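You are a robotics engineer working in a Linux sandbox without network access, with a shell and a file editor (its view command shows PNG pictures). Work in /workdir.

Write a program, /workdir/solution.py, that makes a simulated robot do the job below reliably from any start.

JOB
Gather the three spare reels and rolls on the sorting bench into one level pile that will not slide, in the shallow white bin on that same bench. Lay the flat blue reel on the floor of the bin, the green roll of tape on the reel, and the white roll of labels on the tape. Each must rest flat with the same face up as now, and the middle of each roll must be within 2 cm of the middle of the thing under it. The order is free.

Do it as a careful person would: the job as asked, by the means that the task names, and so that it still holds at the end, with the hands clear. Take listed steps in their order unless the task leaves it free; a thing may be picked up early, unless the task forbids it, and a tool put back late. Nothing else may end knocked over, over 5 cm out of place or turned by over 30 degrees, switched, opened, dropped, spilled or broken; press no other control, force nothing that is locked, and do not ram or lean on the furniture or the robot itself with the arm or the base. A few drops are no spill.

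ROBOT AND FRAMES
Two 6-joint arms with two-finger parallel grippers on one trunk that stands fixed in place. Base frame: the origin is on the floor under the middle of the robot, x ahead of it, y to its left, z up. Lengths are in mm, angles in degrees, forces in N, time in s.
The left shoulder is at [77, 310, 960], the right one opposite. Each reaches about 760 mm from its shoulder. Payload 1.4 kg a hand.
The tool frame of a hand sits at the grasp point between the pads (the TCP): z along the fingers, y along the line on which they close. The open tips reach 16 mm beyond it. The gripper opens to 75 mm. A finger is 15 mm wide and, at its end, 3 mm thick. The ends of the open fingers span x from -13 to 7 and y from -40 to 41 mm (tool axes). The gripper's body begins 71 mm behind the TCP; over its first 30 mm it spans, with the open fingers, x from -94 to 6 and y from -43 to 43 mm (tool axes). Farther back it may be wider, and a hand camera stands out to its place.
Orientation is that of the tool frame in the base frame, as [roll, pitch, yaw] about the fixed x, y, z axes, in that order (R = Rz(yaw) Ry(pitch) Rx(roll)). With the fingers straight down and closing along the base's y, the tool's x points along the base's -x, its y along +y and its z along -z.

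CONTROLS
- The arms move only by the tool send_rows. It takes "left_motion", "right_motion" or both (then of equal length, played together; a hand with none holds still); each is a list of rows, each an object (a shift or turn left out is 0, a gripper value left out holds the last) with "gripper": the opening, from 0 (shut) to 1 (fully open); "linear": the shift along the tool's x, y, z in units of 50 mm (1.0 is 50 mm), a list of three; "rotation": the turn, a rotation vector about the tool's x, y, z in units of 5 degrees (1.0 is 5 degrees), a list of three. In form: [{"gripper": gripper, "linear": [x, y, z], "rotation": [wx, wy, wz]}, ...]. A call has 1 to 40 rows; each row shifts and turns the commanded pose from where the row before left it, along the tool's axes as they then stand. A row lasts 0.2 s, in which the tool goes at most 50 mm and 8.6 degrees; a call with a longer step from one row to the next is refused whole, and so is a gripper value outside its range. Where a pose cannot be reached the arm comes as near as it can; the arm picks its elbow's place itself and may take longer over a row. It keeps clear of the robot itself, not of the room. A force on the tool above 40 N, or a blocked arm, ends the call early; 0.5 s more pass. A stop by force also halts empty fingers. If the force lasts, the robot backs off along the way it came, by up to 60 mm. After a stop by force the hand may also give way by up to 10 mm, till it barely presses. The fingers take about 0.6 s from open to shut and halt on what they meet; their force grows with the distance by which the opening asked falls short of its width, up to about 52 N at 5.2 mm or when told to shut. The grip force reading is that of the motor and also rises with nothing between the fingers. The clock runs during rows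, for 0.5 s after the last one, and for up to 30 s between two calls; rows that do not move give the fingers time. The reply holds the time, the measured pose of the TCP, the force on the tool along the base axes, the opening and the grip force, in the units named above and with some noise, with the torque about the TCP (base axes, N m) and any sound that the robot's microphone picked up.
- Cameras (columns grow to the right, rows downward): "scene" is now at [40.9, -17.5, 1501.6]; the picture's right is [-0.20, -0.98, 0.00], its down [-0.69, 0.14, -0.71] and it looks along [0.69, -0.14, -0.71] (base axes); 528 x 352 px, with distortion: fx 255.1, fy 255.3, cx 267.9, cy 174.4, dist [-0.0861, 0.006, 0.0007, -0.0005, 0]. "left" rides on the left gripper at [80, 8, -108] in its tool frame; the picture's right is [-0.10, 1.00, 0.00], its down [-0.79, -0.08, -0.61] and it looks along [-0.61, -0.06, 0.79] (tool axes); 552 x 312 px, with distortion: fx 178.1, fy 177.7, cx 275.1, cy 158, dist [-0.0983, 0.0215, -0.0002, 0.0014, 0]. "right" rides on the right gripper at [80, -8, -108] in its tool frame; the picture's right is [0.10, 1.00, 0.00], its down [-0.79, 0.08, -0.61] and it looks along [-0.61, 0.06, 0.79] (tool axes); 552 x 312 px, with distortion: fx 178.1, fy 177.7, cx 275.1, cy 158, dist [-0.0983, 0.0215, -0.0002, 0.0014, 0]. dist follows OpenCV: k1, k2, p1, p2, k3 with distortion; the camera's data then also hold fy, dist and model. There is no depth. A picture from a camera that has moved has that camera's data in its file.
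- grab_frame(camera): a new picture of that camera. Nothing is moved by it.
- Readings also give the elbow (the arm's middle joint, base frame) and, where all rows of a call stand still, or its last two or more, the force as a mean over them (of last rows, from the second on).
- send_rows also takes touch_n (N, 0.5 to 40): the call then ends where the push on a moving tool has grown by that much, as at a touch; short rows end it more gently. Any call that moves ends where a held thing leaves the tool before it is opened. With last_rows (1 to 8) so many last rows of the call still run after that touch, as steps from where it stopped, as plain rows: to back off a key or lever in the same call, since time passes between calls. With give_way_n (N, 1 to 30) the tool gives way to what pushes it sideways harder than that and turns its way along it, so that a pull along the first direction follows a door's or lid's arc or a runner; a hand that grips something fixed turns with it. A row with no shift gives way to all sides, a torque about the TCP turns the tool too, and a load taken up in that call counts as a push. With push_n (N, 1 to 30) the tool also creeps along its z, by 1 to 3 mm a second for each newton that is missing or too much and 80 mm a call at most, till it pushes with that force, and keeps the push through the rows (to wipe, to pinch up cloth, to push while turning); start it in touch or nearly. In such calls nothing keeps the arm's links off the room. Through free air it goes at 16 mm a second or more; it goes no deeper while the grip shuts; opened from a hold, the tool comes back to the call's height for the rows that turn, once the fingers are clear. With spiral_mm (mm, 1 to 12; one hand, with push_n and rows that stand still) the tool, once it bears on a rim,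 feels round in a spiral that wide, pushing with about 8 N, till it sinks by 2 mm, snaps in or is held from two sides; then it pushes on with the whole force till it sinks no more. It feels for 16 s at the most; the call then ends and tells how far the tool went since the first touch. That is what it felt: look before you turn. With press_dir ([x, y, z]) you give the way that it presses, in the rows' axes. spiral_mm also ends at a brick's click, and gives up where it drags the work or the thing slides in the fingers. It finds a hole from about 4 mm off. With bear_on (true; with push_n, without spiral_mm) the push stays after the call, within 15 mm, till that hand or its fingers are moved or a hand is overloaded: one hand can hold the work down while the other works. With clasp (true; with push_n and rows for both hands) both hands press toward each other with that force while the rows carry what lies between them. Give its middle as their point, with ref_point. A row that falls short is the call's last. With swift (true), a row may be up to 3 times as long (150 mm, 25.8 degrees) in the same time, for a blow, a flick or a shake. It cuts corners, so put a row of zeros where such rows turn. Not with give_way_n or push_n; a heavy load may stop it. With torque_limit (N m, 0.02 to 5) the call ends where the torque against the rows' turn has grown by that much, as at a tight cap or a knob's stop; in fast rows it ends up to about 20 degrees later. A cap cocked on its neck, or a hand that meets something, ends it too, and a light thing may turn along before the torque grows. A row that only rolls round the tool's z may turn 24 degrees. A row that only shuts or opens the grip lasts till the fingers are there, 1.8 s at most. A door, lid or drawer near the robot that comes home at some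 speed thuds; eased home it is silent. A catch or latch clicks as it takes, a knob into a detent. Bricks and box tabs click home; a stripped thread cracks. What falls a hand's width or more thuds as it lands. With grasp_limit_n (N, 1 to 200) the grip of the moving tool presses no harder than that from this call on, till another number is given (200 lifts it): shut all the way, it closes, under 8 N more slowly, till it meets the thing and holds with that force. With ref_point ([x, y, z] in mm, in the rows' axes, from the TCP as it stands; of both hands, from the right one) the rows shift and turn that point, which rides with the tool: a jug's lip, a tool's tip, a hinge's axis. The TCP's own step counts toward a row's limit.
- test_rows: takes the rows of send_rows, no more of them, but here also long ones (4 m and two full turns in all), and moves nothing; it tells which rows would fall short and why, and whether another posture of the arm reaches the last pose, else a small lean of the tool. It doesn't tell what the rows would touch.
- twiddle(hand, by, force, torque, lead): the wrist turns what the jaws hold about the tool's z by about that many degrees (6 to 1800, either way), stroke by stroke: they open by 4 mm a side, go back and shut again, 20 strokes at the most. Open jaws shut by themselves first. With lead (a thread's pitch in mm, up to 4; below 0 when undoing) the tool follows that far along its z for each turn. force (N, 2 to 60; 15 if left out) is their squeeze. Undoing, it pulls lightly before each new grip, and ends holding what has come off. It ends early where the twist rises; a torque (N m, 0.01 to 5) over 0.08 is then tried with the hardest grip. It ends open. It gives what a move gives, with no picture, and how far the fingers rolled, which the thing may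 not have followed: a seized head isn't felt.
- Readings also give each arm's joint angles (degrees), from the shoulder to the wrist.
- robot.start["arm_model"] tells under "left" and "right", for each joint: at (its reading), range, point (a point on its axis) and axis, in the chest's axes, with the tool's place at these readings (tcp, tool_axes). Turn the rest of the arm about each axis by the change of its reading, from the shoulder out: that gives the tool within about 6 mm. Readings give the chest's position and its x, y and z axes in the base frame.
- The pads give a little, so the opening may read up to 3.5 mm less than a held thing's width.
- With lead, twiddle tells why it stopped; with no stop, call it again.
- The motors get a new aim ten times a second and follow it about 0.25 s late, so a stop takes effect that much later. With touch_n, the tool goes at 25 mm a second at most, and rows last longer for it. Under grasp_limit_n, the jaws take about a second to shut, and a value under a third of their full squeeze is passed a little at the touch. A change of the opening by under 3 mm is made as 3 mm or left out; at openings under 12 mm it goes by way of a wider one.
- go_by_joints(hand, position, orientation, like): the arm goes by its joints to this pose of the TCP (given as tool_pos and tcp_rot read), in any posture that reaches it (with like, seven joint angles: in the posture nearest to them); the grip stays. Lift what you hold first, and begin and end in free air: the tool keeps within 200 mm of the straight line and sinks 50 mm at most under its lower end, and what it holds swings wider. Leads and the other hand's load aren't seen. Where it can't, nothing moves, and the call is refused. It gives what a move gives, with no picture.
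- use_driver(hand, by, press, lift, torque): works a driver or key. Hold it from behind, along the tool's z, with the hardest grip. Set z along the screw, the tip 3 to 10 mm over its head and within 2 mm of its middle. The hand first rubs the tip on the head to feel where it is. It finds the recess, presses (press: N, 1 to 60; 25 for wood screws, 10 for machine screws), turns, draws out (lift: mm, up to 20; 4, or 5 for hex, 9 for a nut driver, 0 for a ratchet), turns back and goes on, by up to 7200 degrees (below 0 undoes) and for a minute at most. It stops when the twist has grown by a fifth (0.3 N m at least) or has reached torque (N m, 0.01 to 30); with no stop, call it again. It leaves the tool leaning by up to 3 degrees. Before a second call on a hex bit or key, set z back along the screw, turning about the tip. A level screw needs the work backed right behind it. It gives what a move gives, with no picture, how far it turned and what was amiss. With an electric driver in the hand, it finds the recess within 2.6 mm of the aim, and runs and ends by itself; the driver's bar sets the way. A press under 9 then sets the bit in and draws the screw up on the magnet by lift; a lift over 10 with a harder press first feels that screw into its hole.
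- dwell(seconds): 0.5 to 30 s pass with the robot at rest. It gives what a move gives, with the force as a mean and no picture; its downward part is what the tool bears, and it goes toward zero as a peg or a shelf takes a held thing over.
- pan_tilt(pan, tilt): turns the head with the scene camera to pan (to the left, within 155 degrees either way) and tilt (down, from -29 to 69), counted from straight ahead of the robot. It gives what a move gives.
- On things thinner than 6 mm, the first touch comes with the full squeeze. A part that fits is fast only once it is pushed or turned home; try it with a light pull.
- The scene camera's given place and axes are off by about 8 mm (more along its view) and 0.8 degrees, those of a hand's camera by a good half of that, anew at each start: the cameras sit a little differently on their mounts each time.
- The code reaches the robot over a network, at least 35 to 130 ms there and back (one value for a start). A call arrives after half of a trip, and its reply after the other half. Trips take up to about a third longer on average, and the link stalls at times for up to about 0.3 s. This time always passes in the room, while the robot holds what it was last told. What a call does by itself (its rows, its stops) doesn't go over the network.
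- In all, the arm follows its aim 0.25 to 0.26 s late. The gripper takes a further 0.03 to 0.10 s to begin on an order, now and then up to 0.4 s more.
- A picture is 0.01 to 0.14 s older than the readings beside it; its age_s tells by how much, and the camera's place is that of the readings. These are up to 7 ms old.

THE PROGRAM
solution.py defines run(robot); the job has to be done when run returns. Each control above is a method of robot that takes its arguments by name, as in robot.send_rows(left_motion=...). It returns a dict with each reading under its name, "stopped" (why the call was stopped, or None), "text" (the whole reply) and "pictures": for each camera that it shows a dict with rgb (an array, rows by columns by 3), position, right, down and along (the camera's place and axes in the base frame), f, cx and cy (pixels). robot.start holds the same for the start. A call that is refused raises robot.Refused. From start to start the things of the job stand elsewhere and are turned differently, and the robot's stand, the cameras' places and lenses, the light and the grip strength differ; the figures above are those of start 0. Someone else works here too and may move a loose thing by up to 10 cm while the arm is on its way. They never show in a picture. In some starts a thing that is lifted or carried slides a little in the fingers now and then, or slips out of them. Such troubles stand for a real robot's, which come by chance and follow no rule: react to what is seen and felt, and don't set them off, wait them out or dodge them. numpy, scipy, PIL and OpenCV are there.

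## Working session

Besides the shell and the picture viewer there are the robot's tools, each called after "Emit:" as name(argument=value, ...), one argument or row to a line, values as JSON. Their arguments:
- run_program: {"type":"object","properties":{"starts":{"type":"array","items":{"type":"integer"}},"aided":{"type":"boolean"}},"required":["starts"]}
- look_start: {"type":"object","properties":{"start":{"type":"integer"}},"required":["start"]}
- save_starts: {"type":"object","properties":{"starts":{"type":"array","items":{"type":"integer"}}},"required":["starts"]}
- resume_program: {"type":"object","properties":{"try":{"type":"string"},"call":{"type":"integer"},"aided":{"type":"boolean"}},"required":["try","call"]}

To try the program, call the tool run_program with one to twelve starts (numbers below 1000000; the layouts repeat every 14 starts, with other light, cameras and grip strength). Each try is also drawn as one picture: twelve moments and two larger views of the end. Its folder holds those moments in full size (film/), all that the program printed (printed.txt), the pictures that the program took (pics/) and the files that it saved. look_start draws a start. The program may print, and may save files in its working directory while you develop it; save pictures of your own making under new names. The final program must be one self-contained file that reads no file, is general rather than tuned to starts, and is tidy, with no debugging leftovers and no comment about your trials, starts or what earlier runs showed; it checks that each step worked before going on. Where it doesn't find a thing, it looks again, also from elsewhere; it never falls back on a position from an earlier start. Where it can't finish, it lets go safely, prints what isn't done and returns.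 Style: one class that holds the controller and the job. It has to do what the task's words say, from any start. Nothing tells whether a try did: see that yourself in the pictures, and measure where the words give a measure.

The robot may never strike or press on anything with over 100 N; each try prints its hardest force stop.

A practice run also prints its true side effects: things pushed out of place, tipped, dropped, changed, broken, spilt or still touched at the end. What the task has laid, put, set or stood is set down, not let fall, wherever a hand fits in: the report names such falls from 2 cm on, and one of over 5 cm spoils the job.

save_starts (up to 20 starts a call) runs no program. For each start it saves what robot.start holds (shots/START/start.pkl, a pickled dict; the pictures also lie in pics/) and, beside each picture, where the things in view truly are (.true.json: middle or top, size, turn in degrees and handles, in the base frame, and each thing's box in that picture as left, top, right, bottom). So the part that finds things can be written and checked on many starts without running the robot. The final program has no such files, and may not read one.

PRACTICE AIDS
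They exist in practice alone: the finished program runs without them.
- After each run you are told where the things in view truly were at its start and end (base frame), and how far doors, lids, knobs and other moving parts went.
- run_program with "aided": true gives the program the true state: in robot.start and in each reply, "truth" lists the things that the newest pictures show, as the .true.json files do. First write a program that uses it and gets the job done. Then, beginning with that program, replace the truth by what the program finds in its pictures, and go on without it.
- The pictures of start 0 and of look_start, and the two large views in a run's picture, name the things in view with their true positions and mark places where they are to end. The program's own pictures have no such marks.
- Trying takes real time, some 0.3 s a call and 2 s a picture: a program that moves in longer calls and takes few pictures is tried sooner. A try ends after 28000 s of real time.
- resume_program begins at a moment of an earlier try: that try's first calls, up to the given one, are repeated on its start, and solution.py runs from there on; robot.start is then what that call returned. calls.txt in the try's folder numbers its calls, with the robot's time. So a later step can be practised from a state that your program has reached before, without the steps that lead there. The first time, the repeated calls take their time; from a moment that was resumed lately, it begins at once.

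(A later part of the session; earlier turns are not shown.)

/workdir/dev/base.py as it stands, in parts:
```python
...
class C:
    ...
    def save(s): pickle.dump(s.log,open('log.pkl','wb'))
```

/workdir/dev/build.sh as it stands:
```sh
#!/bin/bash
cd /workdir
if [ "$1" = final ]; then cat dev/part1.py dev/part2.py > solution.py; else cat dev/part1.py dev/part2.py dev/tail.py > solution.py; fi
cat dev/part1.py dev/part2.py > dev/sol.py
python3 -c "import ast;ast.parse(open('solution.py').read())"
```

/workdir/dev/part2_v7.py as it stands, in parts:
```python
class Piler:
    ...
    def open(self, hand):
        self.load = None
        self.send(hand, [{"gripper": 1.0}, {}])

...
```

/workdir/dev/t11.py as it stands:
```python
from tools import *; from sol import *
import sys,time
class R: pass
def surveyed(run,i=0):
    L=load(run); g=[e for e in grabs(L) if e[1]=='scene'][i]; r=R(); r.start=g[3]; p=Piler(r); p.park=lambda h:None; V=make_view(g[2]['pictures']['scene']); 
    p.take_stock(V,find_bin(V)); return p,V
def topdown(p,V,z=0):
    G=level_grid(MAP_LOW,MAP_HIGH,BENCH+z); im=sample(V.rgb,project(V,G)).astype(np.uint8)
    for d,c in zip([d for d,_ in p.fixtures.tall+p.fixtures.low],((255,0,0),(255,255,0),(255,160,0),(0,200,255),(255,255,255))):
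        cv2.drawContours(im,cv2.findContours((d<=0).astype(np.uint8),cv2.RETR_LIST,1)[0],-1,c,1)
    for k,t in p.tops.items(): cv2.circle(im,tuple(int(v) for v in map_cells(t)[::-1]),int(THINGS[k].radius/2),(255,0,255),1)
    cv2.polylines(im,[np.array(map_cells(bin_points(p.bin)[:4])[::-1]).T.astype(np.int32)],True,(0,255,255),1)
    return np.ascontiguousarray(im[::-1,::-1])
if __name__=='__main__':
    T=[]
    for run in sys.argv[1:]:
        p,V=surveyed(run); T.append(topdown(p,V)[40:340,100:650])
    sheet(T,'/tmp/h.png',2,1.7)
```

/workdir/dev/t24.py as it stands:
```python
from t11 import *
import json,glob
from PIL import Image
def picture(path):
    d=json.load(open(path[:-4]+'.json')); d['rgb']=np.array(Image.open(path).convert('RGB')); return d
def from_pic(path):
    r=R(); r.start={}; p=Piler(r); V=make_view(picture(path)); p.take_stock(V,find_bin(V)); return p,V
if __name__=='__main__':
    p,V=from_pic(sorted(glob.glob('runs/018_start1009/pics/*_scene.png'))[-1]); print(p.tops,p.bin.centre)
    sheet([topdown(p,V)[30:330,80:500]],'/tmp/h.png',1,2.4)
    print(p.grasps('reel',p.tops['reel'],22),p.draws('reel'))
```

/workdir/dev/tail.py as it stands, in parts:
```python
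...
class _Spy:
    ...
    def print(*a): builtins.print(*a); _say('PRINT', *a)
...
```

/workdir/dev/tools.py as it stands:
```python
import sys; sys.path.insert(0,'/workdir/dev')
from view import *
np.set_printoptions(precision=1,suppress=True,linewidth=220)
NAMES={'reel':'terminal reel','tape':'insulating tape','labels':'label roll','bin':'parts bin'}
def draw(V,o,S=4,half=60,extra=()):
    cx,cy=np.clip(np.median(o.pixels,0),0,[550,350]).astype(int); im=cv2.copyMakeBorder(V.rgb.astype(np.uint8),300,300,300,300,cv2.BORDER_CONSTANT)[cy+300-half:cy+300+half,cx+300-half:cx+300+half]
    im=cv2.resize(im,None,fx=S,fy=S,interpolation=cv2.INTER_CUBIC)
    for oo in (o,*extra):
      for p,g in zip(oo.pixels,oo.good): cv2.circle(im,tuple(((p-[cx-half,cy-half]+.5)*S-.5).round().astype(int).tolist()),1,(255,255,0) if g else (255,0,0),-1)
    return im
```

Emit:
run_program(
  starts=[1036,1038,1042,1046,1047,1051],
  aided=true,
)

```text
start 1036: the program ran to its end; ended at 29 s after 12 calls; force stops 0; side effects: none; picture: runs/026_start1036/film.png
truly, at the start (base frame, mm): terminal reel middle [592.0, 223.0, 831.0], turned -177.0 degrees; parts bin middle [630.0, -104.0, 845.0], turned 89.0 degrees; insulating tape middle [411.0, -25.0, 829.0], turned 152.0 degrees; label roll middle [601.0, -285.0, 842.0], turned -18.0 degrees; pinion motor middle [538.0, 446.0, 841.0], turned 158.0 degrees; pinion motor middle [542.0, 493.0, 841.0], turned 64.0 degrees; pinion motor middle [542.0, 402.0, 841.0], turned 57.0 degrees; pinion motor middle [543.0, 354.0, 841.0], turned 27.0 degrees; pinion motor middle [538.0, 309.0, 841.0], turned 166.0 degrees; pinion motor middle [588.0, 446.0, 841.0], turned 46.0 degrees; pinion motor middle [589.0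, 490.0, 841.0], turned -58.0 degrees; pinion motor middle [586.0, 401.0, 841.0], turned 131.0 degrees; pinion motor middle [587.0, 355.0, 841.0], turned 96.0 degrees; pinion motor middle [589.0, 308.0, 841.0], turned 27.0 degrees; parts tray middle [610.0, 400.0, 828.0], turned -90.0 degrees; pinion motor middle [633.0, 448.0, 841.0], turned 117.0 degrees
truly, at the end (base frame, mm): terminal reel middle [592.0, 223.0, 831.0], turned -177.0 degrees; parts bin middle [630.0, -104.0, 845.0], turned 89.0 degrees; insulating tape middle [411.0, -25.0, 829.0], turned 152.0 degrees; label roll middle [601.0, -285.0, 842.0], turned -18.0 degrees; sealed motor can carton middle [630.0, -600.0, 885.0], turned -92.0 degrees; tote box middle [862.0, -100.0, 890.0], turned -90.0 degrees
{'reel': 0, 'tape': 0, 'labels': 0}
time 29.3 pics 4 calls 12

start 1038: the program ran to its end; ended at 31 s after 12 calls; force stops 0; side effects: none; picture: runs/026_start1038/film.png
truly, at the start (base frame, mm): terminal reel middle [591.0, 182.0, 831.0], turned 53.0 degrees; parts bin middle [542.0, -112.0, 845.0], turned 174.0 degrees; insulating tape middle [366.0, 207.0, 829.0], turned -92.0 degrees; label roll middle [632.0, -273.0, 842.0], turned -91.0 degrees; pinion motor middle [488.0, 309.0, 841.0], turned 166.0 degrees; pinion motor middle [493.0, 354.0, 841.0], turned 27.0 degrees; pinion motor middle [539.0, 308.0, 841.0], turned 27.0 degrees; pinion motor middle [492.0, 402.0, 841.0], turned 57.0 degrees; pinion motor middle [537.0, 355.0, 841.0], turned 96.0 degrees; pinion motor middle [582.0, 307.0, 841.0], turned -103.0 degrees; pinion motor middle [536.0, 401.0, 841.0], turned 131.0 degrees; pinion motor middle [488.0, 446.0, 841.0], turned 158.0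 degrees; pinion motor middle [583.0, 353.0, 841.0], turned -122.0 degrees; parts tray middle [560.0, 400.0, 828.0], turned -90.0 degrees; pinion motor middle [628.0, 306.0, 841.0], turned -103.0 degrees; pinion motor middle [538.0, 446.0, 841.0], turned 46.0 degrees
truly, at the end (base frame, mm): terminal reel middle [591.0, 182.0, 831.0], turned 53.0 degrees; parts bin middle [542.0, -112.0, 845.0], turned 174.0 degrees; insulating tape middle [366.0, 207.0, 829.0], turned -92.0 degrees; label roll middle [632.0, -273.0, 842.0], turned -91.0 degrees; tote box middle [821.0, -100.0, 890.0], turned -90.0 degrees; sealed motor can carton middle [580.0, -600.0, 885.0], turned -92.0 degrees; small gearbox middle [893.0, -203.0, 839.0], turned -166.0 degrees; small gearbox middle [892.0, -136.0, 839.0], turned 24.0 degrees; pinion motor middle [492.0, 493.0, 841.0], turned 64.0 degrees; pinion motor middle [488.0, 446.0, 841.0], turned 158.0 degrees; pinion motor middle [492.0, 402.0, 841.0], turned 57.0 degrees; small gearbox middle [892.0, -65.0, 839.0], turned -112.0 degrees; pinion motor middle [539.0, 490.0, 841.0], turned -58.0 degrees; pinion motor middle [493.0, 354.0, 841.0], turned 27.0 degrees; pinion motor middle [538.0, 446.0, 841.0], turned 46.0 degrees
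{'reel': 0, 'tape': 0, 'labels': 0}
time 31.2 pics 4 calls 12

start 1042: the program ran to its end; ended at 30 s after 12 calls; force stops 0; side effects: none; picture: runs/026_start1042/film.png
truly, at the start (base frame, mm): terminal reel middle [554.0, 192.0, 831.0], turned -55.0 degrees; parts bin middle [512.0, -42.0, 845.0], turned 86.0 degrees; insulating tape middle [439.0, 234.0, 829.0], turned 50.0 degrees; label roll middle [501.0, -193.0, 842.0], turned -85.0 degrees; pinion motor middle [538.0, 459.0, 841.0], turned 166.0 degrees; pinion motor middle [543.0, 504.0, 841.0], turned 27.0 degrees; pinion motor middle [589.0, 458.0, 841.0], turned 27.0 degrees; pinion motor middle [587.0, 505.0, 841.0], turned 96.0 degrees; pinion motor middle [632.0, 457.0, 841.0], turned -103.0 degrees; pinion motor middle [542.0, 552.0, 841.0], turned 57.0 degrees
truly, at the end (base frame, mm): terminal reel middle [554.0, 192.0, 831.0], turned -55.0 degrees; parts bin middle [512.0, -42.0, 845.0], turned 86.0 degrees; insulating tape middle [439.0, 234.0, 829.0], turned 50.0 degrees; label roll middle [501.0, -193.0, 842.0], turned -85.0 degrees; sealed motor can carton middle [630.0, -450.0, 885.0], turned -92.0 degrees; pinion motor middle [538.0, 596.0, 841.0], turned 158.0 degrees; pinion motor middle [542.0, 552.0, 841.0], turned 57.0 degrees
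{'reel': 0, 'tape': 0, 'labels': 0}
time 29.2 pics 4 calls 12

start 1046: the program ran to its end; ended at 28 s after 13 calls; force stops 0; side effects: none; picture: runs/026_start1046/film.png
truly, at the start (base frame, mm): terminal reel middle [479.0, 254.0, 831.0], turned -173.0 degrees; parts bin middle [410.0, 36.0, 845.0], turned -91.0 degrees; insulating tape middle [361.0, 254.0, 829.0], turned 153.0 degrees; label roll middle [519.0, -236.0, 842.0], turned 119.0 degrees; pinion motor middle [488.0, 359.0, 841.0], turned 166.0 degrees; pinion motor middle [493.0, 404.0, 841.0], turned 27.0 degrees; pinion motor middle [539.0, 358.0, 841.0], turned 27.0 degrees; pinion motor middle [492.0, 452.0, 841.0], turned 57.0 degrees; pinion motor middle [582.0, 357.0, 841.0], turned -103.0 degrees; pinion motor middle [536.0, 451.0, 841.0], turned 131.0 degrees; pinion motor middle [488.0, 496.0, 841.0], turned 158.0 degrees; pinion motor middle [583.0, 403.0, 841.0], turned -122.0 degrees; sealed motor can carton middle [580.0, -550.0, 885.0], turned -92.0 degrees; parts tray middle [560.0, 450.0, 828.0], turned -90.0 degrees; pinion motor middle [628.0, 356.0, 841.0], turned -103.0 degrees; pinion motor middle [538.0, 496.0, 841.0], turned 46.0 degrees
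truly, at the end (base frame, mm): terminal reel middle [479.0, 254.0, 831.0], turned -173.0 degrees; parts bin middle [410.0, 36.0, 845.0], turned -91.0 degrees; insulating tape middle [361.0, 254.0, 829.0], turned 153.0 degrees; label roll middle [519.0, -236.0, 842.0], turned 119.0 degrees; tote box middle [718.0, -50.0, 890.0], turned -90.0 degrees; sealed motor can carton middle [580.0, -550.0, 885.0], turned -92.0 degrees; pinion motor middle [488.0, 496.0, 841.0], turned 158.0 degrees; pinion motor middle [492.0, 543.0, 841.0], turned 64.0 degrees; small gearbox middle [790.0, -153.0, 839.0], turned -166.0 degrees; pinion motor middle [492.0, 452.0, 841.0], turned 57.0 degrees; small gearbox middle [789.0, -86.0, 839.0], turned 24.0 degrees; pinion motor middle [493.0, 404.0, 841.0], turned 27.0 degrees; pinion motor middle [488.0, 359.0, 841.0], turned 166.0 degrees; pinion motor middle [539.0, 540.0, 841.0], turned -58.0 degrees; pinion motor middle [538.0, 496.0, 841.0], turned 46.0 degrees; pinion motor middle [536.0, 451.0, 841.0], turned 131.0 degrees
{'reel': 0, 'tape': 0, 'labels': 0}
time 27.8 pics 4 calls 13

start 1047: the program ran to its end; ended at 30 s after 12 calls; force stops 0; side effects: none; picture: runs/026_start1047/film.png
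truly, at the start (base frame, mm): terminal reel middle [606.0, 63.0, 831.0], turned 139.0 degrees; parts bin middle [444.0, -121.0, 845.0], turned -18.0 degrees; insulating tape middle [382.0, 40.0, 829.0], turned -158.0 degrees; label roll middle [624.0, -333.0, 842.0], turned 59.0 degrees; pinion motor middle [488.0, 446.0, 841.0], turned 158.0 degrees; pinion motor middle [492.0, 402.0, 841.0], turned 57.0 degrees; pinion motor middle [492.0, 493.0, 841.0], turned 64.0 degrees; pinion motor middle [493.0, 354.0, 841.0], turned 27.0 degrees; pinion motor middle [488.0, 309.0, 841.0], turned 166.0 degrees; pinion motor middle [538.0, 446.0, 841.0], turned 46.0 degrees; pinion motor middle [536.0, 401.0, 841.0], turned 131.0 degrees; pinion motor middle [539.0, 490.0, 841.0], turned -58.0 degrees; pinion motor middle [537.0, 355.0, 841.0], turned 96.0 degrees; pinion motor middle [539.0, 308.0, 841.0], turned 27.0 degrees; parts tray middle [560.0, 400.0, 828.0], turned -90.0 degrees; pinion motor middle [583.0, 448.0, 841.0], turned 117.0 degrees
truly, at the end (base frame, mm): terminal reel middle [606.0, 63.0, 831.0], turned 139.0 degrees; parts bin middle [444.0, -121.0, 845.0], turned -18.0 degrees; insulating tape middle [382.0, 40.0, 829.0], turned -158.0 degrees; label roll middle [624.0, -333.0, 842.0], turned 59.0 degrees; sealed motor can carton middle [580.0, -600.0, 885.0], turned -92.0 degrees; tote box middle [816.0, -100.0, 890.0], turned -90.0 degrees; pinion motor middle [492.0, 493.0, 841.0], turned 64.0 degrees; pinion motor middle [488.0, 446.0, 841.0], turned 158.0 degrees; small gearbox middle [888.0, -203.0, 839.0], turned -166.0 degrees; pinion motor middle [492.0, 402.0, 841.0], turned 57.0 degrees; small gearbox middle [887.0, -136.0, 839.0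], turned 24.0 degrees; pinion motor middle [539.0, 490.0, 841.0], turned -58.0 degrees; pinion motor middle [493.0, 354.0, 841.0], turned 27.0 degrees; pinion motor middle [538.0, 446.0, 841.0], turned 46.0 degrees
{'reel': 0, 'tape': 0, 'labels': 0}
time 29.5 pics 4 calls 12

start 1051: the program ran to its end; ended at 33 s after 13 calls; force stops 0; side effects: none; picture: runs/026_start1051/film.png
truly, at the start (base frame, mm): terminal reel middle [739.0, 194.0, 831.0], turned 111.0 degrees; parts bin middle [510.0, -44.0, 845.0], turned 14.0 degrees; insulating tape middle [480.0, 179.0, 829.0], turned 87.0 degrees; pinion motor middle [488.0, 309.0, 841.0], turned 166.0 degrees; pinion motor middle [493.0, 354.0, 841.0], turned 27.0 degrees; pinion motor middle [539.0, 308.0, 841.0], turned 27.0 degrees; pinion motor middle [537.0, 355.0, 841.0], turned 96.0 degrees; pinion motor middle [492.0, 402.0, 841.0], turned 57.0 degrees; pinion motor middle [582.0, 307.0, 841.0], turned -103.0 degrees
truly, at the end (base frame, mm): terminal reel middle [739.0, 194.0, 831.0], turned 111.0 degrees; parts bin middle [510.0, -44.0, 845.0], turned 14.0 degrees; insulating tape middle [480.0, 179.0, 829.0], turned 87.0 degrees; label roll middle [637.0, -314.0, 842.0], turned -129.0 degrees; sealed motor can carton middle [580.0, -600.0, 885.0], turned -92.0 degrees; tote box middle [850.0, -100.0, 890.0], turned -90.0 degrees; pinion motor middle [492.0, 493.0, 841.0], turned 64.0 degrees; pinion motor middle [488.0, 446.0, 841.0], turned 158.0 degrees; small gearbox middle [922.0, -203.0, 839.0], turned -166.0 degrees; pinion motor middle [492.0, 402.0, 841.0], turned 57.0 degrees; small gearbox middle [921.0, -136.0, 839.0], turned 24.0 degrees
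{'reel': 0, 'tape': 0, 'labels': 0}
time 33.2 pics 4 calls 13
```

```bash
cd /workdir; dev/build.sh final; cp solution.py dev/final_v9.py; diff dev/final_v8.py solution.py; awk 'length>120' solution.py; python3 -m pyflakes solution.py 2>&1 | head
```

```text
171a172,175
> def nearer_hand(point):
>     return min(SIDE, key=lambda hand: to_polar(hand, point)[1])
> 
> 
730c734
<                     return
---
>                     break
732a737,739
>         for kind in self.missing():
>             if kind in self.tops:
>                 self.check_rim(kind)
760a768,779
>     def check_rim(self, kind):
>         """Have a hand look whether a thing lies on the bin's rim; to the head it seems to lie behind that wall."""
>         top, eye = self.tops[kind], self.overview.origin
>         perch = top + (eye - top) * (BENCH + BIN.height + THINGS[kind].height - top[2]) / (eye[2] - top[2])
>         if self.over_rim(perch):
>             hand = nearer_hand(perch)
>             expected = perch + self.drift[hand]
>             view = self.look_from_above(hand, kind, expected, to_polar(hand, perch)[0], 30)
>             fit = find_near(view, kind, expected, 25.0)
>             if fit.quality > 0.45 and abs(fit.centre[2] - expected[2]) < BIN.height / 2:
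>                 self.tops[kind] = perch
> 
778a798,801
>     def over_rim(self, point):
>         """Whether the bin's rim could bear a thing that has its middle at a point."""
>         return -25 < beyond_rim(self.bin, point) < 5
> 
780c803,804
<         """The top of a thing that stands at a point: on the pile, on the bin's floor or on the bench."""
---
>         """The top of a thing that is seen at a point: on the pile, on the bin's rim or floor, or on the bench."""
>         height = THINGS[kind].height
782,783c806,809
<             return np.append(point[:2], self.tops[self.pile[-1]][2] + THINGS[kind].height)
<         return np.append(point[:2], BENCH + THINGS[kind].height + BIN.floor * self.in_bin(point))
---
>             return np.append(point[:2], self.tops[self.pile[-1]][2] + height)
>         if self.over_rim(point) and point[2] - height > BENCH + BIN.height / 2:
>             return np.append(point[:2], BENCH + BIN.height + height)
>         return np.append(point[:2], BENCH + BIN.floor * self.in_bin(point) + height)
905c931
<         """Go to where the hand's camera sees a thing whole. Returns the view and its top in the hand's frame."""
---
>         """Go to where the hand's camera sees a thing whole, and return its view."""
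909a936
>         self.park(OTHER[hand])
911,912c938
<         view = self.hand_view(hand, calibrate=True)
<         return view, self.sight(hand, view, kind, top, 45.0)
---
>         return self.hand_view(hand, calibrate=True)
921c947
<                 hand = min(SIDE, key=lambda hand: apart(ARM_AXIS[hand], self.tops[kind][:2]))
---
>                 hand = nearer_hand(self.tops[kind])
923,924c949,950
<             self.park(OTHER[hand])
<             _, top = self.look_from_above(hand, kind, self.tops[kind] + self.drift[hand], heading, tilt)
---
>             expected = self.tops[kind] + self.drift[hand]
>             top = self.sight(hand, self.look_from_above(hand, kind, expected, heading, tilt), kind, expected, 45.0)
1000c1026,1027
<         view, top = self.look_from_above(plan.hand, kind, expected, heading, plan.tilt)
---
>         view = self.look_from_above(plan.hand, kind, expected, heading, plan.tilt)
>         top = self.sight(plan.hand, view, kind, expected, 45.0)
python3.13: No module named pyflakes
```

Emit:
run_program(
  starts=[1052,1053,1054,1055,1056,1057,1058,1059,1060,1061,1063,1064],
)

```text
start 1052: the program ran to its end; ended at 157 s after 130 calls; force stops 0; side effects: none; picture: runs/027_start1052/film.png
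truly, at the start (base frame, mm): terminal reel middle [591.0, 182.0, 831.0], turned 53.0 degrees; parts bin middle [542.0, -112.0, 845.0], turned 174.0 degrees; insulating tape middle [366.0, 207.0, 829.0], turned -92.0 degrees; label roll middle [632.0, -273.0, 842.0], turned -91.0 degrees; pinion motor middle [488.0, 446.0, 841.0], turned 158.0 degrees; pinion motor middle [492.0, 493.0, 841.0], turned 64.0 degrees; pinion motor middle [492.0, 402.0, 841.0], turned 57.0 degrees; pinion motor middle [493.0, 354.0, 841.0], turned 27.0 degrees; pinion motor middle [539.0, 490.0, 841.0], turned -58.0 degrees; pinion motor middle [538.0, 446.0, 841.0], turned 46.0 degrees; pinion motor middle [488.0, 309.0, 841.0], turned 166.0 degrees; pinion motor middle [536.0, 401.0, 841.0], turned 131.0 degrees; pinion motor middle [537.0, 355.0, 841.0], turned 96.0 degrees; parts tray middle [560.0, 400.0, 828.0], turned -90.0 degrees; pinion motor middle [582.0, 491.0, 841.0], turned -145.0 degrees; pinion motor middle [539.0, 308.0, 841.0], turned 27.0 degrees
truly, at the end (base frame, mm): terminal reel middle [540.0, -117.0, 835.0], turned 33.0 degrees; parts bin middle [542.0, -112.0, 845.0], turned 173.0 degrees; insulating tape middle [540.0, -117.0, 855.0], turned -115.0 degrees; label roll middle [539.0, -118.0, 887.0], turned -74.0 degrees; pinion motor middle [492.0, 493.0, 841.0], turned 64.0 degrees; pinion motor middle [488.0, 446.0, 841.0], turned 158.0 degrees; pinion motor middle [492.0, 402.0, 841.0], turned 57.0 degrees; pinion motor middle [539.0, 490.0, 841.0], turned -58.0 degrees; pinion motor middle [493.0, 354.0, 841.0], turned 27.0 degrees; pinion motor middle [538.0, 446.0, 841.0], turned 46.0 degrees
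The pile is in the white bin.

start 1053: the program ran to its end; ended at 110 s after 95 calls; force stops 0; side effects: none; picture: runs/027_start1053/film.png
truly, at the start (base frame, mm): terminal reel middle [488.0, -4.0, 831.0], turned -117.0 degrees; parts bin middle [581.0, -182.0, 845.0], turned -99.0 degrees; insulating tape middle [438.0, -113.0, 829.0], turned 101.0 degrees; label roll middle [410.0, -402.0, 842.0], turned 126.0 degrees; pinion motor middle [543.0, 304.0, 841.0], turned 27.0 degrees; pinion motor middle [538.0, 259.0, 841.0], turned 166.0 degrees; pinion motor middle [542.0, 352.0, 841.0], turned 57.0 degrees; pinion motor middle [538.0, 396.0, 841.0], turned 158.0 degrees; pinion motor middle [542.0, 443.0, 841.0], turned 64.0 degrees; pinion motor middle [587.0, 305.0, 841.0], turned 96.0 degrees; pinion motor middle [586.0, 351.0, 841.0], turned 131.0 degrees; pinion motor middle [589.0, 258.0, 841.0], turned 27.0 degrees; pinion motor middle [588.0, 396.0, 841.0], turned 46.0 degrees; pinion motor middle [589.0, 440.0, 841.0], turned -58.0 degrees; parts tray middle [610.0, 350.0, 828.0], turned -90.0 degrees; pinion motor middle [633.0, 303.0, 841.0], turned -122.0 degrees
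truly, at the end (base frame, mm): terminal reel middle [575.0, -189.0, 835.0], turned -154.0 degrees; parts bin middle [581.0, -182.0, 845.0], turned -99.0 degrees; insulating tape middle [577.0, -189.0, 855.0], turned 72.0 degrees; label roll middle [572.0, -189.0, 887.0], turned 154.0 degrees
The pile is in the white bin.

start 1054: the program ran to its end; ended at 148 s after 108 calls; force stops 0; side effects: none; picture: runs/027_start1054/film.png
truly, at the start (base frame, mm): terminal reel middle [566.0, 121.0, 831.0], turned -88.0 degrees; parts bin middle [465.0, -99.0, 845.0], turned 177.0 degrees; insulating tape middle [446.0, 260.0, 829.0], turned 75.0 degrees; label roll middle [467.0, -287.0, 842.0], turned -46.0 degrees; pinion motor middle [538.0, 359.0, 841.0], turned 166.0 degrees; pinion motor middle [543.0, 404.0, 841.0], turned 27.0 degrees; pinion motor middle [589.0, 358.0, 841.0], turned 27.0 degrees; pinion motor middle [587.0, 405.0, 841.0], turned 96.0 degrees; pinion motor middle [542.0, 452.0, 841.0], turned 57.0 degrees; pinion motor middle [632.0, 357.0, 841.0], turned -103.0 degrees
truly, at the end (base frame, mm): terminal reel middle [462.0, -98.0, 835.0], turned -147.0 degrees; parts bin middle [465.0, -99.0, 845.0], turned 177.0 degrees; insulating tape middle [464.0, -102.0, 855.0], turned 35.0 degrees; label roll middle [464.0, -101.0, 887.0], turned -7.0 degrees; pinion motor middle [542.0, 543.0, 841.0], turned 64.0 degrees; pinion motor middle [538.0, 496.0, 841.0], turned 158.0 degrees
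Trouble: the blue reel is not where it was.
The pile is in the white bin.

start 1055: the program ran to its end; ended at 157 s after 126 calls; force stops 0; side effects: none; picture: runs/027_start1055/film.png
truly, at the start (base frame, mm): terminal reel middle [572.0, 94.0, 831.0], turned 153.0 degrees; parts bin middle [439.0, -76.0, 845.0], turned -158.0 degrees; insulating tape middle [409.0, 255.0, 829.0], turned 109.0 degrees; label roll middle [357.0, -270.0, 842.0], turned -152.0 degrees; pinion motor middle [488.0, 359.0, 841.0], turned 166.0 degrees; pinion motor middle [493.0, 404.0, 841.0], turned 27.0 degrees; pinion motor middle [539.0, 358.0, 841.0], turned 27.0 degrees; pinion motor middle [537.0, 405.0, 841.0], turned 96.0 degrees; pinion motor middle [492.0, 452.0, 841.0], turned 57.0 degrees; pinion motor middle [582.0, 357.0, 841.0], turned -103.0 degrees; pinion motor middle [536.0, 451.0, 841.0], turned 131.0 degrees; pinion motor middle [583.0, 403.0, 841.0], turned -122.0 degrees; pinion motor middle [488.0, 496.0, 841.0], turned 158.0 degrees; parts tray middle [560.0, 450.0, 828.0], turned -90.0 degrees
truly, at the end (base frame, mm): terminal reel middle [434.0, -75.0, 835.0], turned 139.0 degrees; parts bin middle [439.0, -76.0, 845.0], turned -158.0 degrees; insulating tape middle [432.0, -78.0, 855.0], turned 69.0 degrees; label roll middle [428.0, -81.0, 887.0], turned -128.0 degrees; pinion motor middle [492.0, 543.0, 841.0], turned 64.0 degrees; pinion motor middle [488.0, 496.0, 841.0], turned 158.0 degrees; pinion motor middle [492.0, 452.0, 841.0], turned 57.0 degrees; pinion motor middle [493.0, 404.0, 841.0], turned 27.0 degrees; pinion motor middle [539.0, 540.0, 841.0], turned -58.0 degrees; pinion motor middle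 [538.0, 496.0, 841.0], turned 46.0 degrees; pinion motor middle [488.0, 359.0, 841.0], turned 166.0 degrees
Trouble: the blue reel slipped out of the fingers.
The pile is in the white bin.

start 1056: the program ran to its end; ended at 134 s after 98 calls; force stops 0; side effects: none; picture: runs/027_start1056/film.png
truly, at the start (base frame, mm): terminal reel middle [554.0, 192.0, 831.0], turned -55.0 degrees; parts bin middle [512.0, -42.0, 845.0], turned 86.0 degrees; insulating tape middle [439.0, 234.0, 829.0], turned 50.0 degrees; label roll middle [501.0, -193.0, 842.0], turned -85.0 degrees; sealed motor can carton middle [630.0, -450.0, 885.0], turned -92.0 degrees; pinion motor middle [538.0, 459.0, 841.0], turned 166.0 degrees
truly, at the end (base frame, mm): terminal reel middle [510.0, -43.0, 835.0], turned -64.0 degrees; parts bin middle [512.0, -42.0, 845.0], turned 86.0 degrees; insulating tape middle [513.0, -45.0, 855.0], turned 23.0 degrees; label roll middle [510.0, -43.0, 887.0], turned 20.0 degrees; pinion motor middle [538.0, 596.0, 841.0], turned 158.0 degrees; pinion motor middle [542.0, 552.0, 841.0], turned 57.0 degrees
The pile is in the white bin.

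start 1057: the program ran to its end; ended at 172 s after 135 calls; force stops 0; side effects: none; picture: runs/027_start1057/film.png
truly, at the start (base frame, mm): terminal reel middle [637.0, 141.0, 831.0], turned -173.0 degrees; parts bin middle [522.0, -117.0, 845.0], turned 170.0 degrees; insulating tape middle [406.0, 42.0, 829.0], turned 91.0 degrees; label roll middle [450.0, -262.0, 842.0], turned 101.0 degrees; pinion motor middle [542.0, 452.0, 841.0], turned 57.0 degrees; pinion motor middle [538.0, 496.0, 841.0], turned 158.0 degrees; pinion motor middle [543.0, 404.0, 841.0], turned 27.0 degrees; pinion motor middle [538.0, 359.0, 841.0], turned 166.0 degrees; pinion motor middle [542.0, 543.0, 841.0], turned 64.0 degrees; pinion motor middle [586.0, 451.0, 841.0], turned 131.0 degrees; pinion motor middle [587.0, 405.0, 841.0], turned 96.0 degrees; pinion motor middle [588.0, 496.0, 841.0], turned 46.0 degrees; pinion motor middle [589.0, 358.0, 841.0], turned 27.0 degrees; pinion motor middle [589.0, 540.0, 841.0], turned -58.0 degrees; parts tray middle [610.0, 450.0, 828.0], turned -90.0 degrees; pinion motor middle [634.0, 451.0, 841.0], turned 80.0 degrees
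truly, at the end (base frame, mm): terminal reel middle [519.0, -124.0, 835.0], turned 176.0 degrees; parts bin middle [522.0, -117.0, 845.0], turned 170.0 degrees; insulating tape middle [516.0, -126.0, 855.0], turned 98.0 degrees; label roll middle [511.0, -128.0, 887.0], turned 117.0 degrees; pinion motor middle [542.0, 543.0, 841.0], turned 64.0 degrees; pinion motor middle [538.0, 496.0, 841.0], turned 158.0 degrees; pinion motor middle [542.0, 452.0, 841.0], turned 57.0 degrees
Trouble: the blue reel is not where it was.
The pile is in the white bin.

start 1058: the program ran to its end; ended at 155 s after 121 calls; force stops 0; side effects: none; picture: runs/027_start1058/film.png
truly, at the start (base frame, mm): terminal reel middle [531.0, 89.0, 831.0], turned -37.0 degrees; parts bin middle [465.0, -74.0, 845.0], turned -159.0 degrees; insulating tape middle [366.0, 188.0, 829.0], turned -10.0 degrees; label roll middle [536.0, -320.0, 842.0], turned 144.0 degrees; pinion motor middle [438.0, 259.0, 841.0], turned 166.0 degrees; pinion motor middle [443.0, 304.0, 841.0], turned 27.0 degrees; pinion motor middle [489.0, 258.0, 841.0], turned 27.0 degrees; pinion motor middle [487.0, 305.0, 841.0], turned 96.0 degrees; pinion motor middle [442.0, 352.0, 841.0], turned 57.0 degrees; pinion motor middle [532.0, 257.0, 841.0], turned -103.0 degrees; pinion motor middle [486.0, 351.0, 841.0], turned 131.0 degrees; pinion motor middle [533.0, 303.0, 841.0], turned -122.0 degrees; pinion motor middle [438.0, 396.0, 841.0], turned 158.0 degrees; pinion motor middle [578.0, 256.0, 841.0], turned -103.0 degrees; parts tray middle [510.0, 350.0, 828.0], turned -90.0 degrees; pinion motor middle [534.0, 351.0, 841.0], turned 80.0 degrees
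truly, at the end (base frame, mm): terminal reel middle [467.0, -74.0, 835.0], turned -59.0 degrees; parts bin middle [465.0, -74.0, 845.0], turned -159.0 degrees; insulating tape middle [469.0, -79.0, 855.0], turned -32.0 degrees; label roll middle [468.0, -82.0, 887.0], turned 145.0 degrees; pinion motor middle [442.0, 443.0, 841.0], turned 64.0 degrees; pinion motor middle [438.0, 396.0, 841.0], turned 158.0 degrees; sealed motor can carton middle [530.0, -650.0, 885.0], turned -92.0 degrees; pinion motor middle [489.0, 440.0, 841.0], turned -58.0 degrees; pinion motor middle [442.0, 352.0, 841.0], turned 57.0 degrees; pinion motor middle [488.0, 396.0, 841.0], turned 46.0 degrees
Trouble: the blue reel slipped out of the fingers.
The pile is in the white bin.

start 1059: the program ran to its end; ended at 157 s after 125 calls; force stops 0; side effects: none; picture: runs/027_start1059/film.png
truly, at the start (base frame, mm): terminal reel middle [542.0, 120.0, 831.0], turned 22.0 degrees; parts bin middle [540.0, -163.0, 845.0], turned -84.0 degrees; insulating tape middle [500.0, 6.0, 829.0], turned -11.0 degrees; label roll middle [396.0, -167.0, 842.0], turned 93.0 degrees; pinion motor middle [538.0, 446.0, 841.0], turned 158.0 degrees; pinion motor middle [542.0, 402.0, 841.0], turned 57.0 degrees; pinion motor middle [542.0, 493.0, 841.0], turned 64.0 degrees; pinion motor middle [543.0, 354.0, 841.0], turned 27.0 degrees; pinion motor middle [538.0, 309.0, 841.0], turned 166.0 degrees; pinion motor middle [588.0, 446.0, 841.0], turned 46.0 degrees; pinion motor middle [586.0, 401.0, 841.0], turned 131.0 degrees; pinion motor middle [589.0, 490.0, 841.0], turned -58.0 degrees; pinion motor middle [587.0, 355.0, 841.0], turned 96.0 degrees; pinion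 motor middle [589.0, 308.0, 841.0], turned 27.0 degrees; parts tray middle [610.0, 400.0, 828.0], turned -90.0 degrees; pinion motor middle [633.0, 448.0, 841.0], turned 117.0 degrees
truly, at the end (base frame, mm): terminal reel middle [538.0, -167.0, 835.0], turned -9.0 degrees; parts bin middle [540.0, -163.0, 845.0], turned -84.0 degrees; insulating tape middle [538.0, -169.0, 855.0], turned -60.0 degrees; label roll middle [534.0, -171.0, 887.0], turned 86.0 degrees; pinion motor middle [542.0, 493.0, 841.0], turned 64.0 degrees; pinion motor middle [538.0, 446.0, 841.0], turned 158.0 degrees
The pile is in the white bin.

start 1060: the program ran to its end; ended at 145 s after 107 calls; force stops 0; side effects: none; picture: runs/027_start1060/film.png
truly, at the start (base frame, mm): terminal reel middle [479.0, 254.0, 831.0], turned -173.0 degrees; parts bin middle [410.0, 36.0, 845.0], turned -91.0 degrees; insulating tape middle [361.0, 254.0, 829.0], turned 153.0 degrees; label roll middle [519.0, -236.0, 842.0], turned 119.0 degrees; pinion motor middle [488.0, 359.0, 841.0], turned 166.0 degrees; pinion motor middle [493.0, 404.0, 841.0], turned 27.0 degrees; pinion motor middle [539.0, 358.0, 841.0], turned 27.0 degrees; pinion motor middle [492.0, 452.0, 841.0], turned 57.0 degrees; pinion motor middle [582.0, 357.0, 841.0], turned -103.0 degrees; pinion motor middle [536.0, 451.0, 841.0], turned 131.0 degrees; pinion motor middle [488.0, 496.0, 841.0], turned 158.0 degrees; pinion motor middle [583.0, 403.0, 841.0], turned -122.0 degrees; sealed motor can carton middle [580.0, -550.0, 885.0], turned -92.0 degrees; parts tray middle [560.0, 450.0, 828.0], turned -90.0 degrees; pinion motor middle [628.0, 356.0, 841.0], turned -103.0 degrees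; pinion motor middle [538.0, 496.0, 841.0], turned 46.0 degrees
truly, at the end (base frame, mm): terminal reel middle [406.0, 34.0, 835.0], turned -124.0 degrees; parts bin middle [410.0, 36.0, 845.0], turned -91.0 degrees; insulating tape middle [407.0, 36.0, 855.0], turned 124.0 degrees; label roll middle [404.0, 33.0, 887.0], turned 153.0 degrees; pinion motor middle [492.0, 543.0, 841.0], turned 64.0 degrees; pinion motor middle [488.0, 496.0, 841.0], turned 158.0 degrees; pinion motor middle [492.0, 452.0, 841.0], turned 57.0 degrees; pinion motor middle [493.0, 404.0, 841.0], turned 27.0 degrees; pinion motor middle [488.0, 359.0, 841.0], turned 166.0 degrees; pinion motor middle [539.0, 540.0, 841.0], turned -58.0 degrees; pinion motor middle [538.0, 496.0, 841.0], turned 46.0 degrees; pinion motor middle [536.0, 451.0, 841.0], turned 131.0 degrees; pinion motor middle [537.0, 405.0, 841.0], turned 96.0 degrees; sealed motor can carton middle [580.0, -550.0, 885.0], turned -92.0 degrees
Trouble: the blue reel is not where it was.
The pile is in the white bin.

start 1061: the program ran to its end; ended at 146 s after 114 calls; force stops 0; side effects: none; picture: runs/027_start1061/film.png
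truly, at the start (base frame, mm): terminal reel middle [606.0, 63.0, 831.0], turned 139.0 degrees; parts bin middle [444.0, -121.0, 845.0], turned -18.0 degrees; insulating tape middle [382.0, 40.0, 829.0], turned -158.0 degrees; label roll middle [624.0, -333.0, 842.0], turned 59.0 degrees; pinion motor middle [488.0, 446.0, 841.0], turned 158.0 degrees; pinion motor middle [492.0, 402.0, 841.0], turned 57.0 degrees; pinion motor middle [492.0, 493.0, 841.0], turned 64.0 degrees; pinion motor middle [493.0, 354.0, 841.0], turned 27.0 degrees; pinion motor middle [488.0, 309.0, 841.0], turned 166.0 degrees; pinion motor middle [538.0, 446.0, 841.0], turned 46.0 degrees; pinion motor middle [536.0, 401.0, 841.0], turned 131.0 degrees; pinion motor middle [539.0, 490.0, 841.0], turned -58.0 degrees; pinion motor middle [537.0, 355.0, 841.0], turned 96.0 degrees; pinion motor middle [539.0, 308.0, 841.0], turned 27.0 degrees; parts tray middle [560.0, 400.0, 828.0], turned -90.0 degrees; pinion motor middle [583.0, 448.0, 841.0], turned 117.0 degrees
truly, at the end (base frame, mm): terminal reel middle [441.0, -119.0, 835.0], turned 74.0 degrees; parts bin middle [444.0, -121.0, 845.0], turned -18.0 degrees; insulating tape middle [437.0, -123.0, 855.0], turned 165.0 degrees; label roll middle [439.0, -121.0, 887.0], turned 131.0 degrees; pinion motor middle [492.0, 493.0, 841.0], turned 64.0 degrees; pinion motor middle [488.0, 446.0, 841.0], turned 158.0 degrees; pinion motor middle [492.0, 402.0, 841.0], turned 57.0 degrees; pinion motor middle [539.0, 490.0, 841.0], turned -58.0 degrees; pinion motor middle [493.0, 354.0, 841.0], turned 27.0 degrees; pinion motor middle [538.0, 446.0, 841.0], turned 46.0 degrees
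Trouble: the blue reel is not where it was.
The pile is in the white bin.

start 1063: the program ran to its end; ended at 178 s after 146 calls; force stops 0; side effects: none; picture: runs/027_start1063/film.png
truly, at the start (base frame, mm): terminal reel middle [560.0, 200.0, 831.0], turned -111.0 degrees; parts bin middle [646.0, -60.0, 845.0], turned 91.0 degrees; insulating tape middle [513.0, -31.0, 829.0], turned -50.0 degrees; label roll middle [661.0, -332.0, 842.0], turned -71.0 degrees; pinion motor middle [538.0, 446.0, 841.0], turned 158.0 degrees; pinion motor middle [542.0, 493.0, 841.0], turned 64.0 degrees; pinion motor middle [542.0, 402.0, 841.0], turned 57.0 degrees; pinion motor middle [543.0, 354.0, 841.0], turned 27.0 degrees; pinion motor middle [538.0, 309.0, 841.0], turned 166.0 degrees; pinion motor middle [588.0, 446.0, 841.0], turned 46.0 degrees; pinion motor middle [589.0, 490.0, 841.0], turned -58.0 degrees; pinion motor middle [586.0, 401.0, 841.0], turned 131.0 degrees; pinion motor middle [587.0, 355.0, 841.0], turned 96.0 degrees; pinion motor middle [589.0, 308.0, 841.0], turned 27.0 degrees; parts tray middle [610.0, 400.0, 828.0], turned -90.0 degrees; pinion motor middle [633.0, 448.0, 841.0], turned 117.0 degrees
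truly, at the end (base frame, mm): terminal reel middle [638.0, -64.0, 835.0], turned -159.0 degrees; parts bin middle [646.0, -60.0, 845.0], turned 91.0 degrees; insulating tape middle [644.0, -61.0, 855.0], turned -64.0 degrees; label roll middle [646.0, -59.0, 887.0], turned -2.0 degrees
Trouble: the green tape is not where it was.
The pile is in the white bin.

start 1064: the program ran to its end; ended at 184 s after 146 calls; force stops 0; side effects: none; picture: runs/027_start1064/film.png
truly, at the start (base frame, mm): terminal reel middle [592.0, 223.0, 831.0], turned -177.0 degrees; parts bin middle [630.0, -104.0, 845.0], turned 89.0 degrees; insulating tape middle [411.0, -25.0, 829.0], turned 152.0 degrees; label roll middle [601.0, -285.0, 842.0], turned -18.0 degrees; pinion motor middle [538.0, 446.0, 841.0], turned 158.0 degrees; pinion motor middle [542.0, 493.0, 841.0], turned 64.0 degrees; pinion motor middle [542.0, 402.0, 841.0], turned 57.0 degrees; pinion motor middle [543.0, 354.0, 841.0], turned 27.0 degrees; pinion motor middle [538.0, 309.0, 841.0], turned 166.0 degrees; pinion motor middle [588.0, 446.0, 841.0], turned 46.0 degrees; pinion motor middle [589.0, 490.0, 841.0], turned -58.0 degrees; pinion motor middle [586.0, 401.0, 841.0], turned 131.0 degrees; pinion motor middle [587.0, 355.0, 841.0], turned 96.0 degrees; pinion motor middle [589.0, 308.0, 841.0], turned 27.0 degrees; parts tray middle [610.0, 400.0, 828.0], turned -90.0 degrees; pinion motor middle [633.0, 448.0, 841.0], turned 117.0 degrees
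truly, at the end (base frame, mm): terminal reel middle [623.0, -105.0, 835.0], turned 80.0 degrees; parts bin middle [630.0, -104.0, 845.0], turned 89.0 degrees; insulating tape middle [627.0, -105.0, 855.0], turned 133.0 degrees; label roll middle [629.0, -105.0, 887.0], turned -1.0 degrees
Trouble: the blue reel is not where it was.
The pile is in the white bin.
```

```bash
cd /workdir; cat dev/moved.py | head -30; python3 dev/moved.py '027_*' 2>&1 | tail -30; ls runs/027_start1052/film; python3 - <<'E'
import numpy as np,glob
from PIL import Image
E={1052:((540,-117),(540,-117),(539,-118)),1053:((575,-189),(577,-189),(572,-189)),1054:((462,-98),(464,-102),(464,-101)),1055:((434,-75),(432,-78),(428,-81)),1056:((510,-43),(513,-45),(510,-43)),1057:((519,-124),(516,-126),(511,-128)),1058:((467,-74),(469,-79),(468,-82)),1059:((538,-167),(538,-169),(534,-171)),1060:((406,34),(407,36),(404,33)),1061:((441,-119),(437,-123),(439,-121)),1063:((638,-64),(644,-61),(646,-59)),1064:((623,-105),(627,-105),(629,-105))}
for k,v in E.items():
    v=np.array(v,float); print(k,np.linalg.norm(np.diff(v,axis=0),axis=1).round(1))
T=[]
for d in sorted(glob.glob('runs/027_*')):
    f=sorted(glob.glob(d+'/pics/*_scene.png'))[-1]
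    T.append(Image.open(f).convert('RGB').crop((170,100,400,260)).resize((460,320),Image.LANCZOS))
S=Image.new('RGB',(460*3,320*4))
for i,t in enumerate(T): S.paste(t,(460*(i%3),320*(i//3)))
S.save('/tmp/ends.png')
E
```

```text
"""how far anything but the three things has moved in aided runs"""
from tools import *
import glob,sys
for f in sorted(sum((glob.glob(f'runs/{g}/log.pkl') for g in sys.argv[1:]),[])):
    L=load(f.split('/')[1]); seen={}
    for e in L:
        if e[0]=='grab':
            for t in e[2].get('truth',[]):
                if t['name'] in ('parts bin','tote box','parts tray','sealed motor can carton'): seen.setdefault(t['name'],[]).append(t['centre'])
    m={k:round(float(np.linalg.norm(np.array(v[-1])-v[0]))) for k,v in seen.items()}
    if any(m.values()): print(f.split('/')[1],{k:v for k,v in m.items() if v})
00_0s.png
01_11s.png
02_31s.png
03_42s.png
04_59s.png
05_71s.png
06_90s.png
07_104s.png
08_116s.png
09_130s.png
10_155s.png
11_157s.png
1052 [0.  1.4]
1053 [2. 5.]
1054 [4.5 1. ]
1055 [3.6 5. ]
1056 [3.6 3.6]
1057 [3.6 5.4]
1058 [5.4 3.2]
1059 [2.  4.5]
1060 [2.2 4.2]
1061 [5.7 2.8]
1063 [6.7 2.8]
1064 [4. 2.]
```

View /tmp/ends.png

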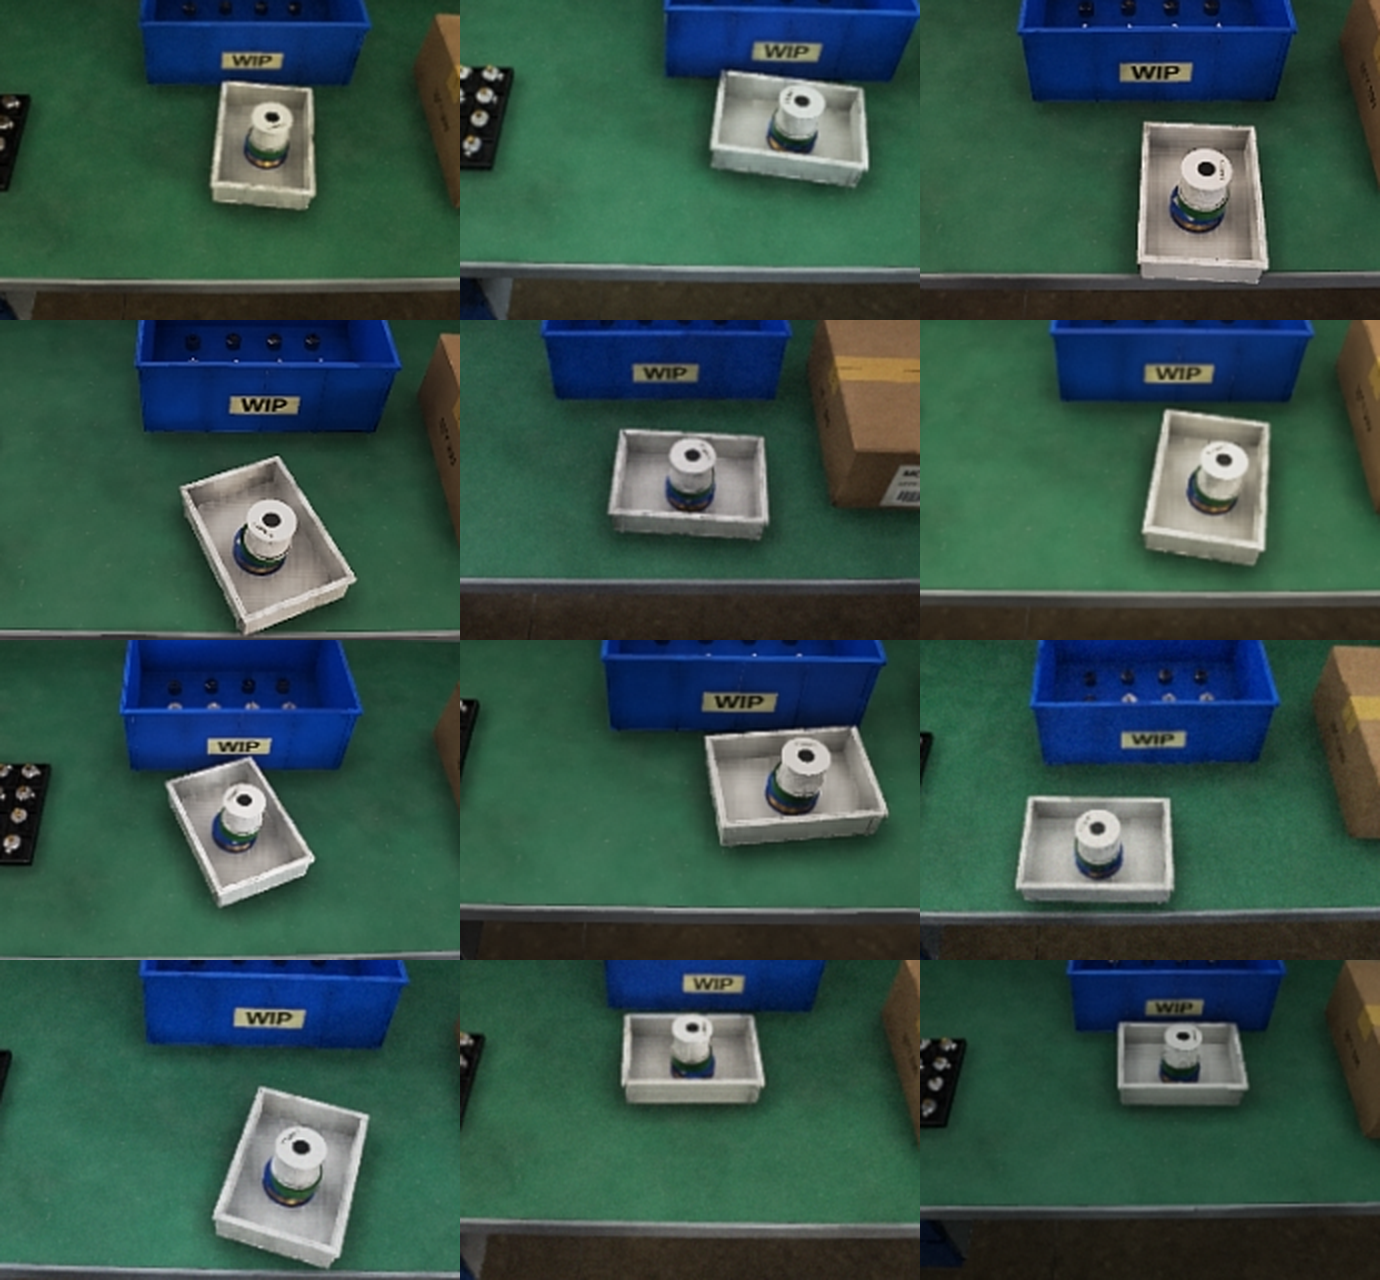

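```bash
cd /workdir; cat > dev/t42.py <<'E'
from t24 import *
for s in (1054,1057,1060,1061,1063,1064,1055,1058):
    fs=sorted(glob.glob(f'runs/027_start{s}/pics/*_scene.png'))[1:3]
    print(s,[{k:np.round(t[:2]).tolist() for k,t in from_pic(f)[0].tops.items()} for f in fs])
E
python3 dev/t42.py; cmp solution.py dev/final_v9.py && echo same; grep -n "open(\|import\|truth" solution.py
```

```text
1054 [{'reel': [561.0, 116.0], 'tape': [441.0, 254.0], 'labels': [465.0, -293.0]}, {'reel': [575.0, 60.0], 'tape': [441.0, 254.0], 'labels': [465.0, -293.0]}]
1057 [{'reel': [632.0, 135.0], 'tape': [400.0, 37.0], 'labels': [444.0, -269.0]}, {'reel': [549.0, 137.0], 'tape': [400.0, 37.0], 'labels': [444.0, -269.0]}]
1060 [{'reel': [501.0, 248.0], 'tape': [381.0, 246.0], 'labels': [547.0, -248.0]}, {'reel': [480.0, 178.0], 'tape': [380.0, 247.0], 'labels': [547.0, -248.0]}]
1061 [{'reel': [608.0, 60.0], 'tape': [385.0, 41.0], 'labels': [615.0, -331.0]}, {'reel': [606.0, 116.0], 'tape': [384.0, 41.0], 'labels': [615.0, -331.0]}]
1063 [{'reel': [562.0, 210.0], 'tape': [511.0, -21.0], 'labels': [655.0, -323.0]}, {'reel': [636.0, -55.0], 'tape': [478.0, 20.0], 'labels': [655.0, -323.0]}]
1064 [{'reel': [602.0, 223.0], 'tape': [414.0, -29.0], 'labels': [617.0, -296.0]}, {'reel': [442.0, 105.0], 'tape': [415.0, -29.0], 'labels': [617.0, -296.0]}]
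1055 [{'reel': [558.0, 86.0], 'tape': [398.0, 246.0], 'labels': [344.0, -276.0]}, {'reel': [536.0, 87.0], 'tape': [398.0, 246.0], 'labels': [344.0, -276.0]}]
1058 [{'reel': [531.0, 104.0], 'tape': [367.0, 201.0], 'labels': [539.0, -300.0]}, {'reel': [531.0, 105.0], 'tape': [367.0, 201.0], 'labels': [539.0, -300.0]}]
same
7:from functools import partial
8:from itertools import product
9:from types import SimpleNamespace
11:import cv2
12:import numpy as np
13:from scipy.spatial.transform import Rotation
```

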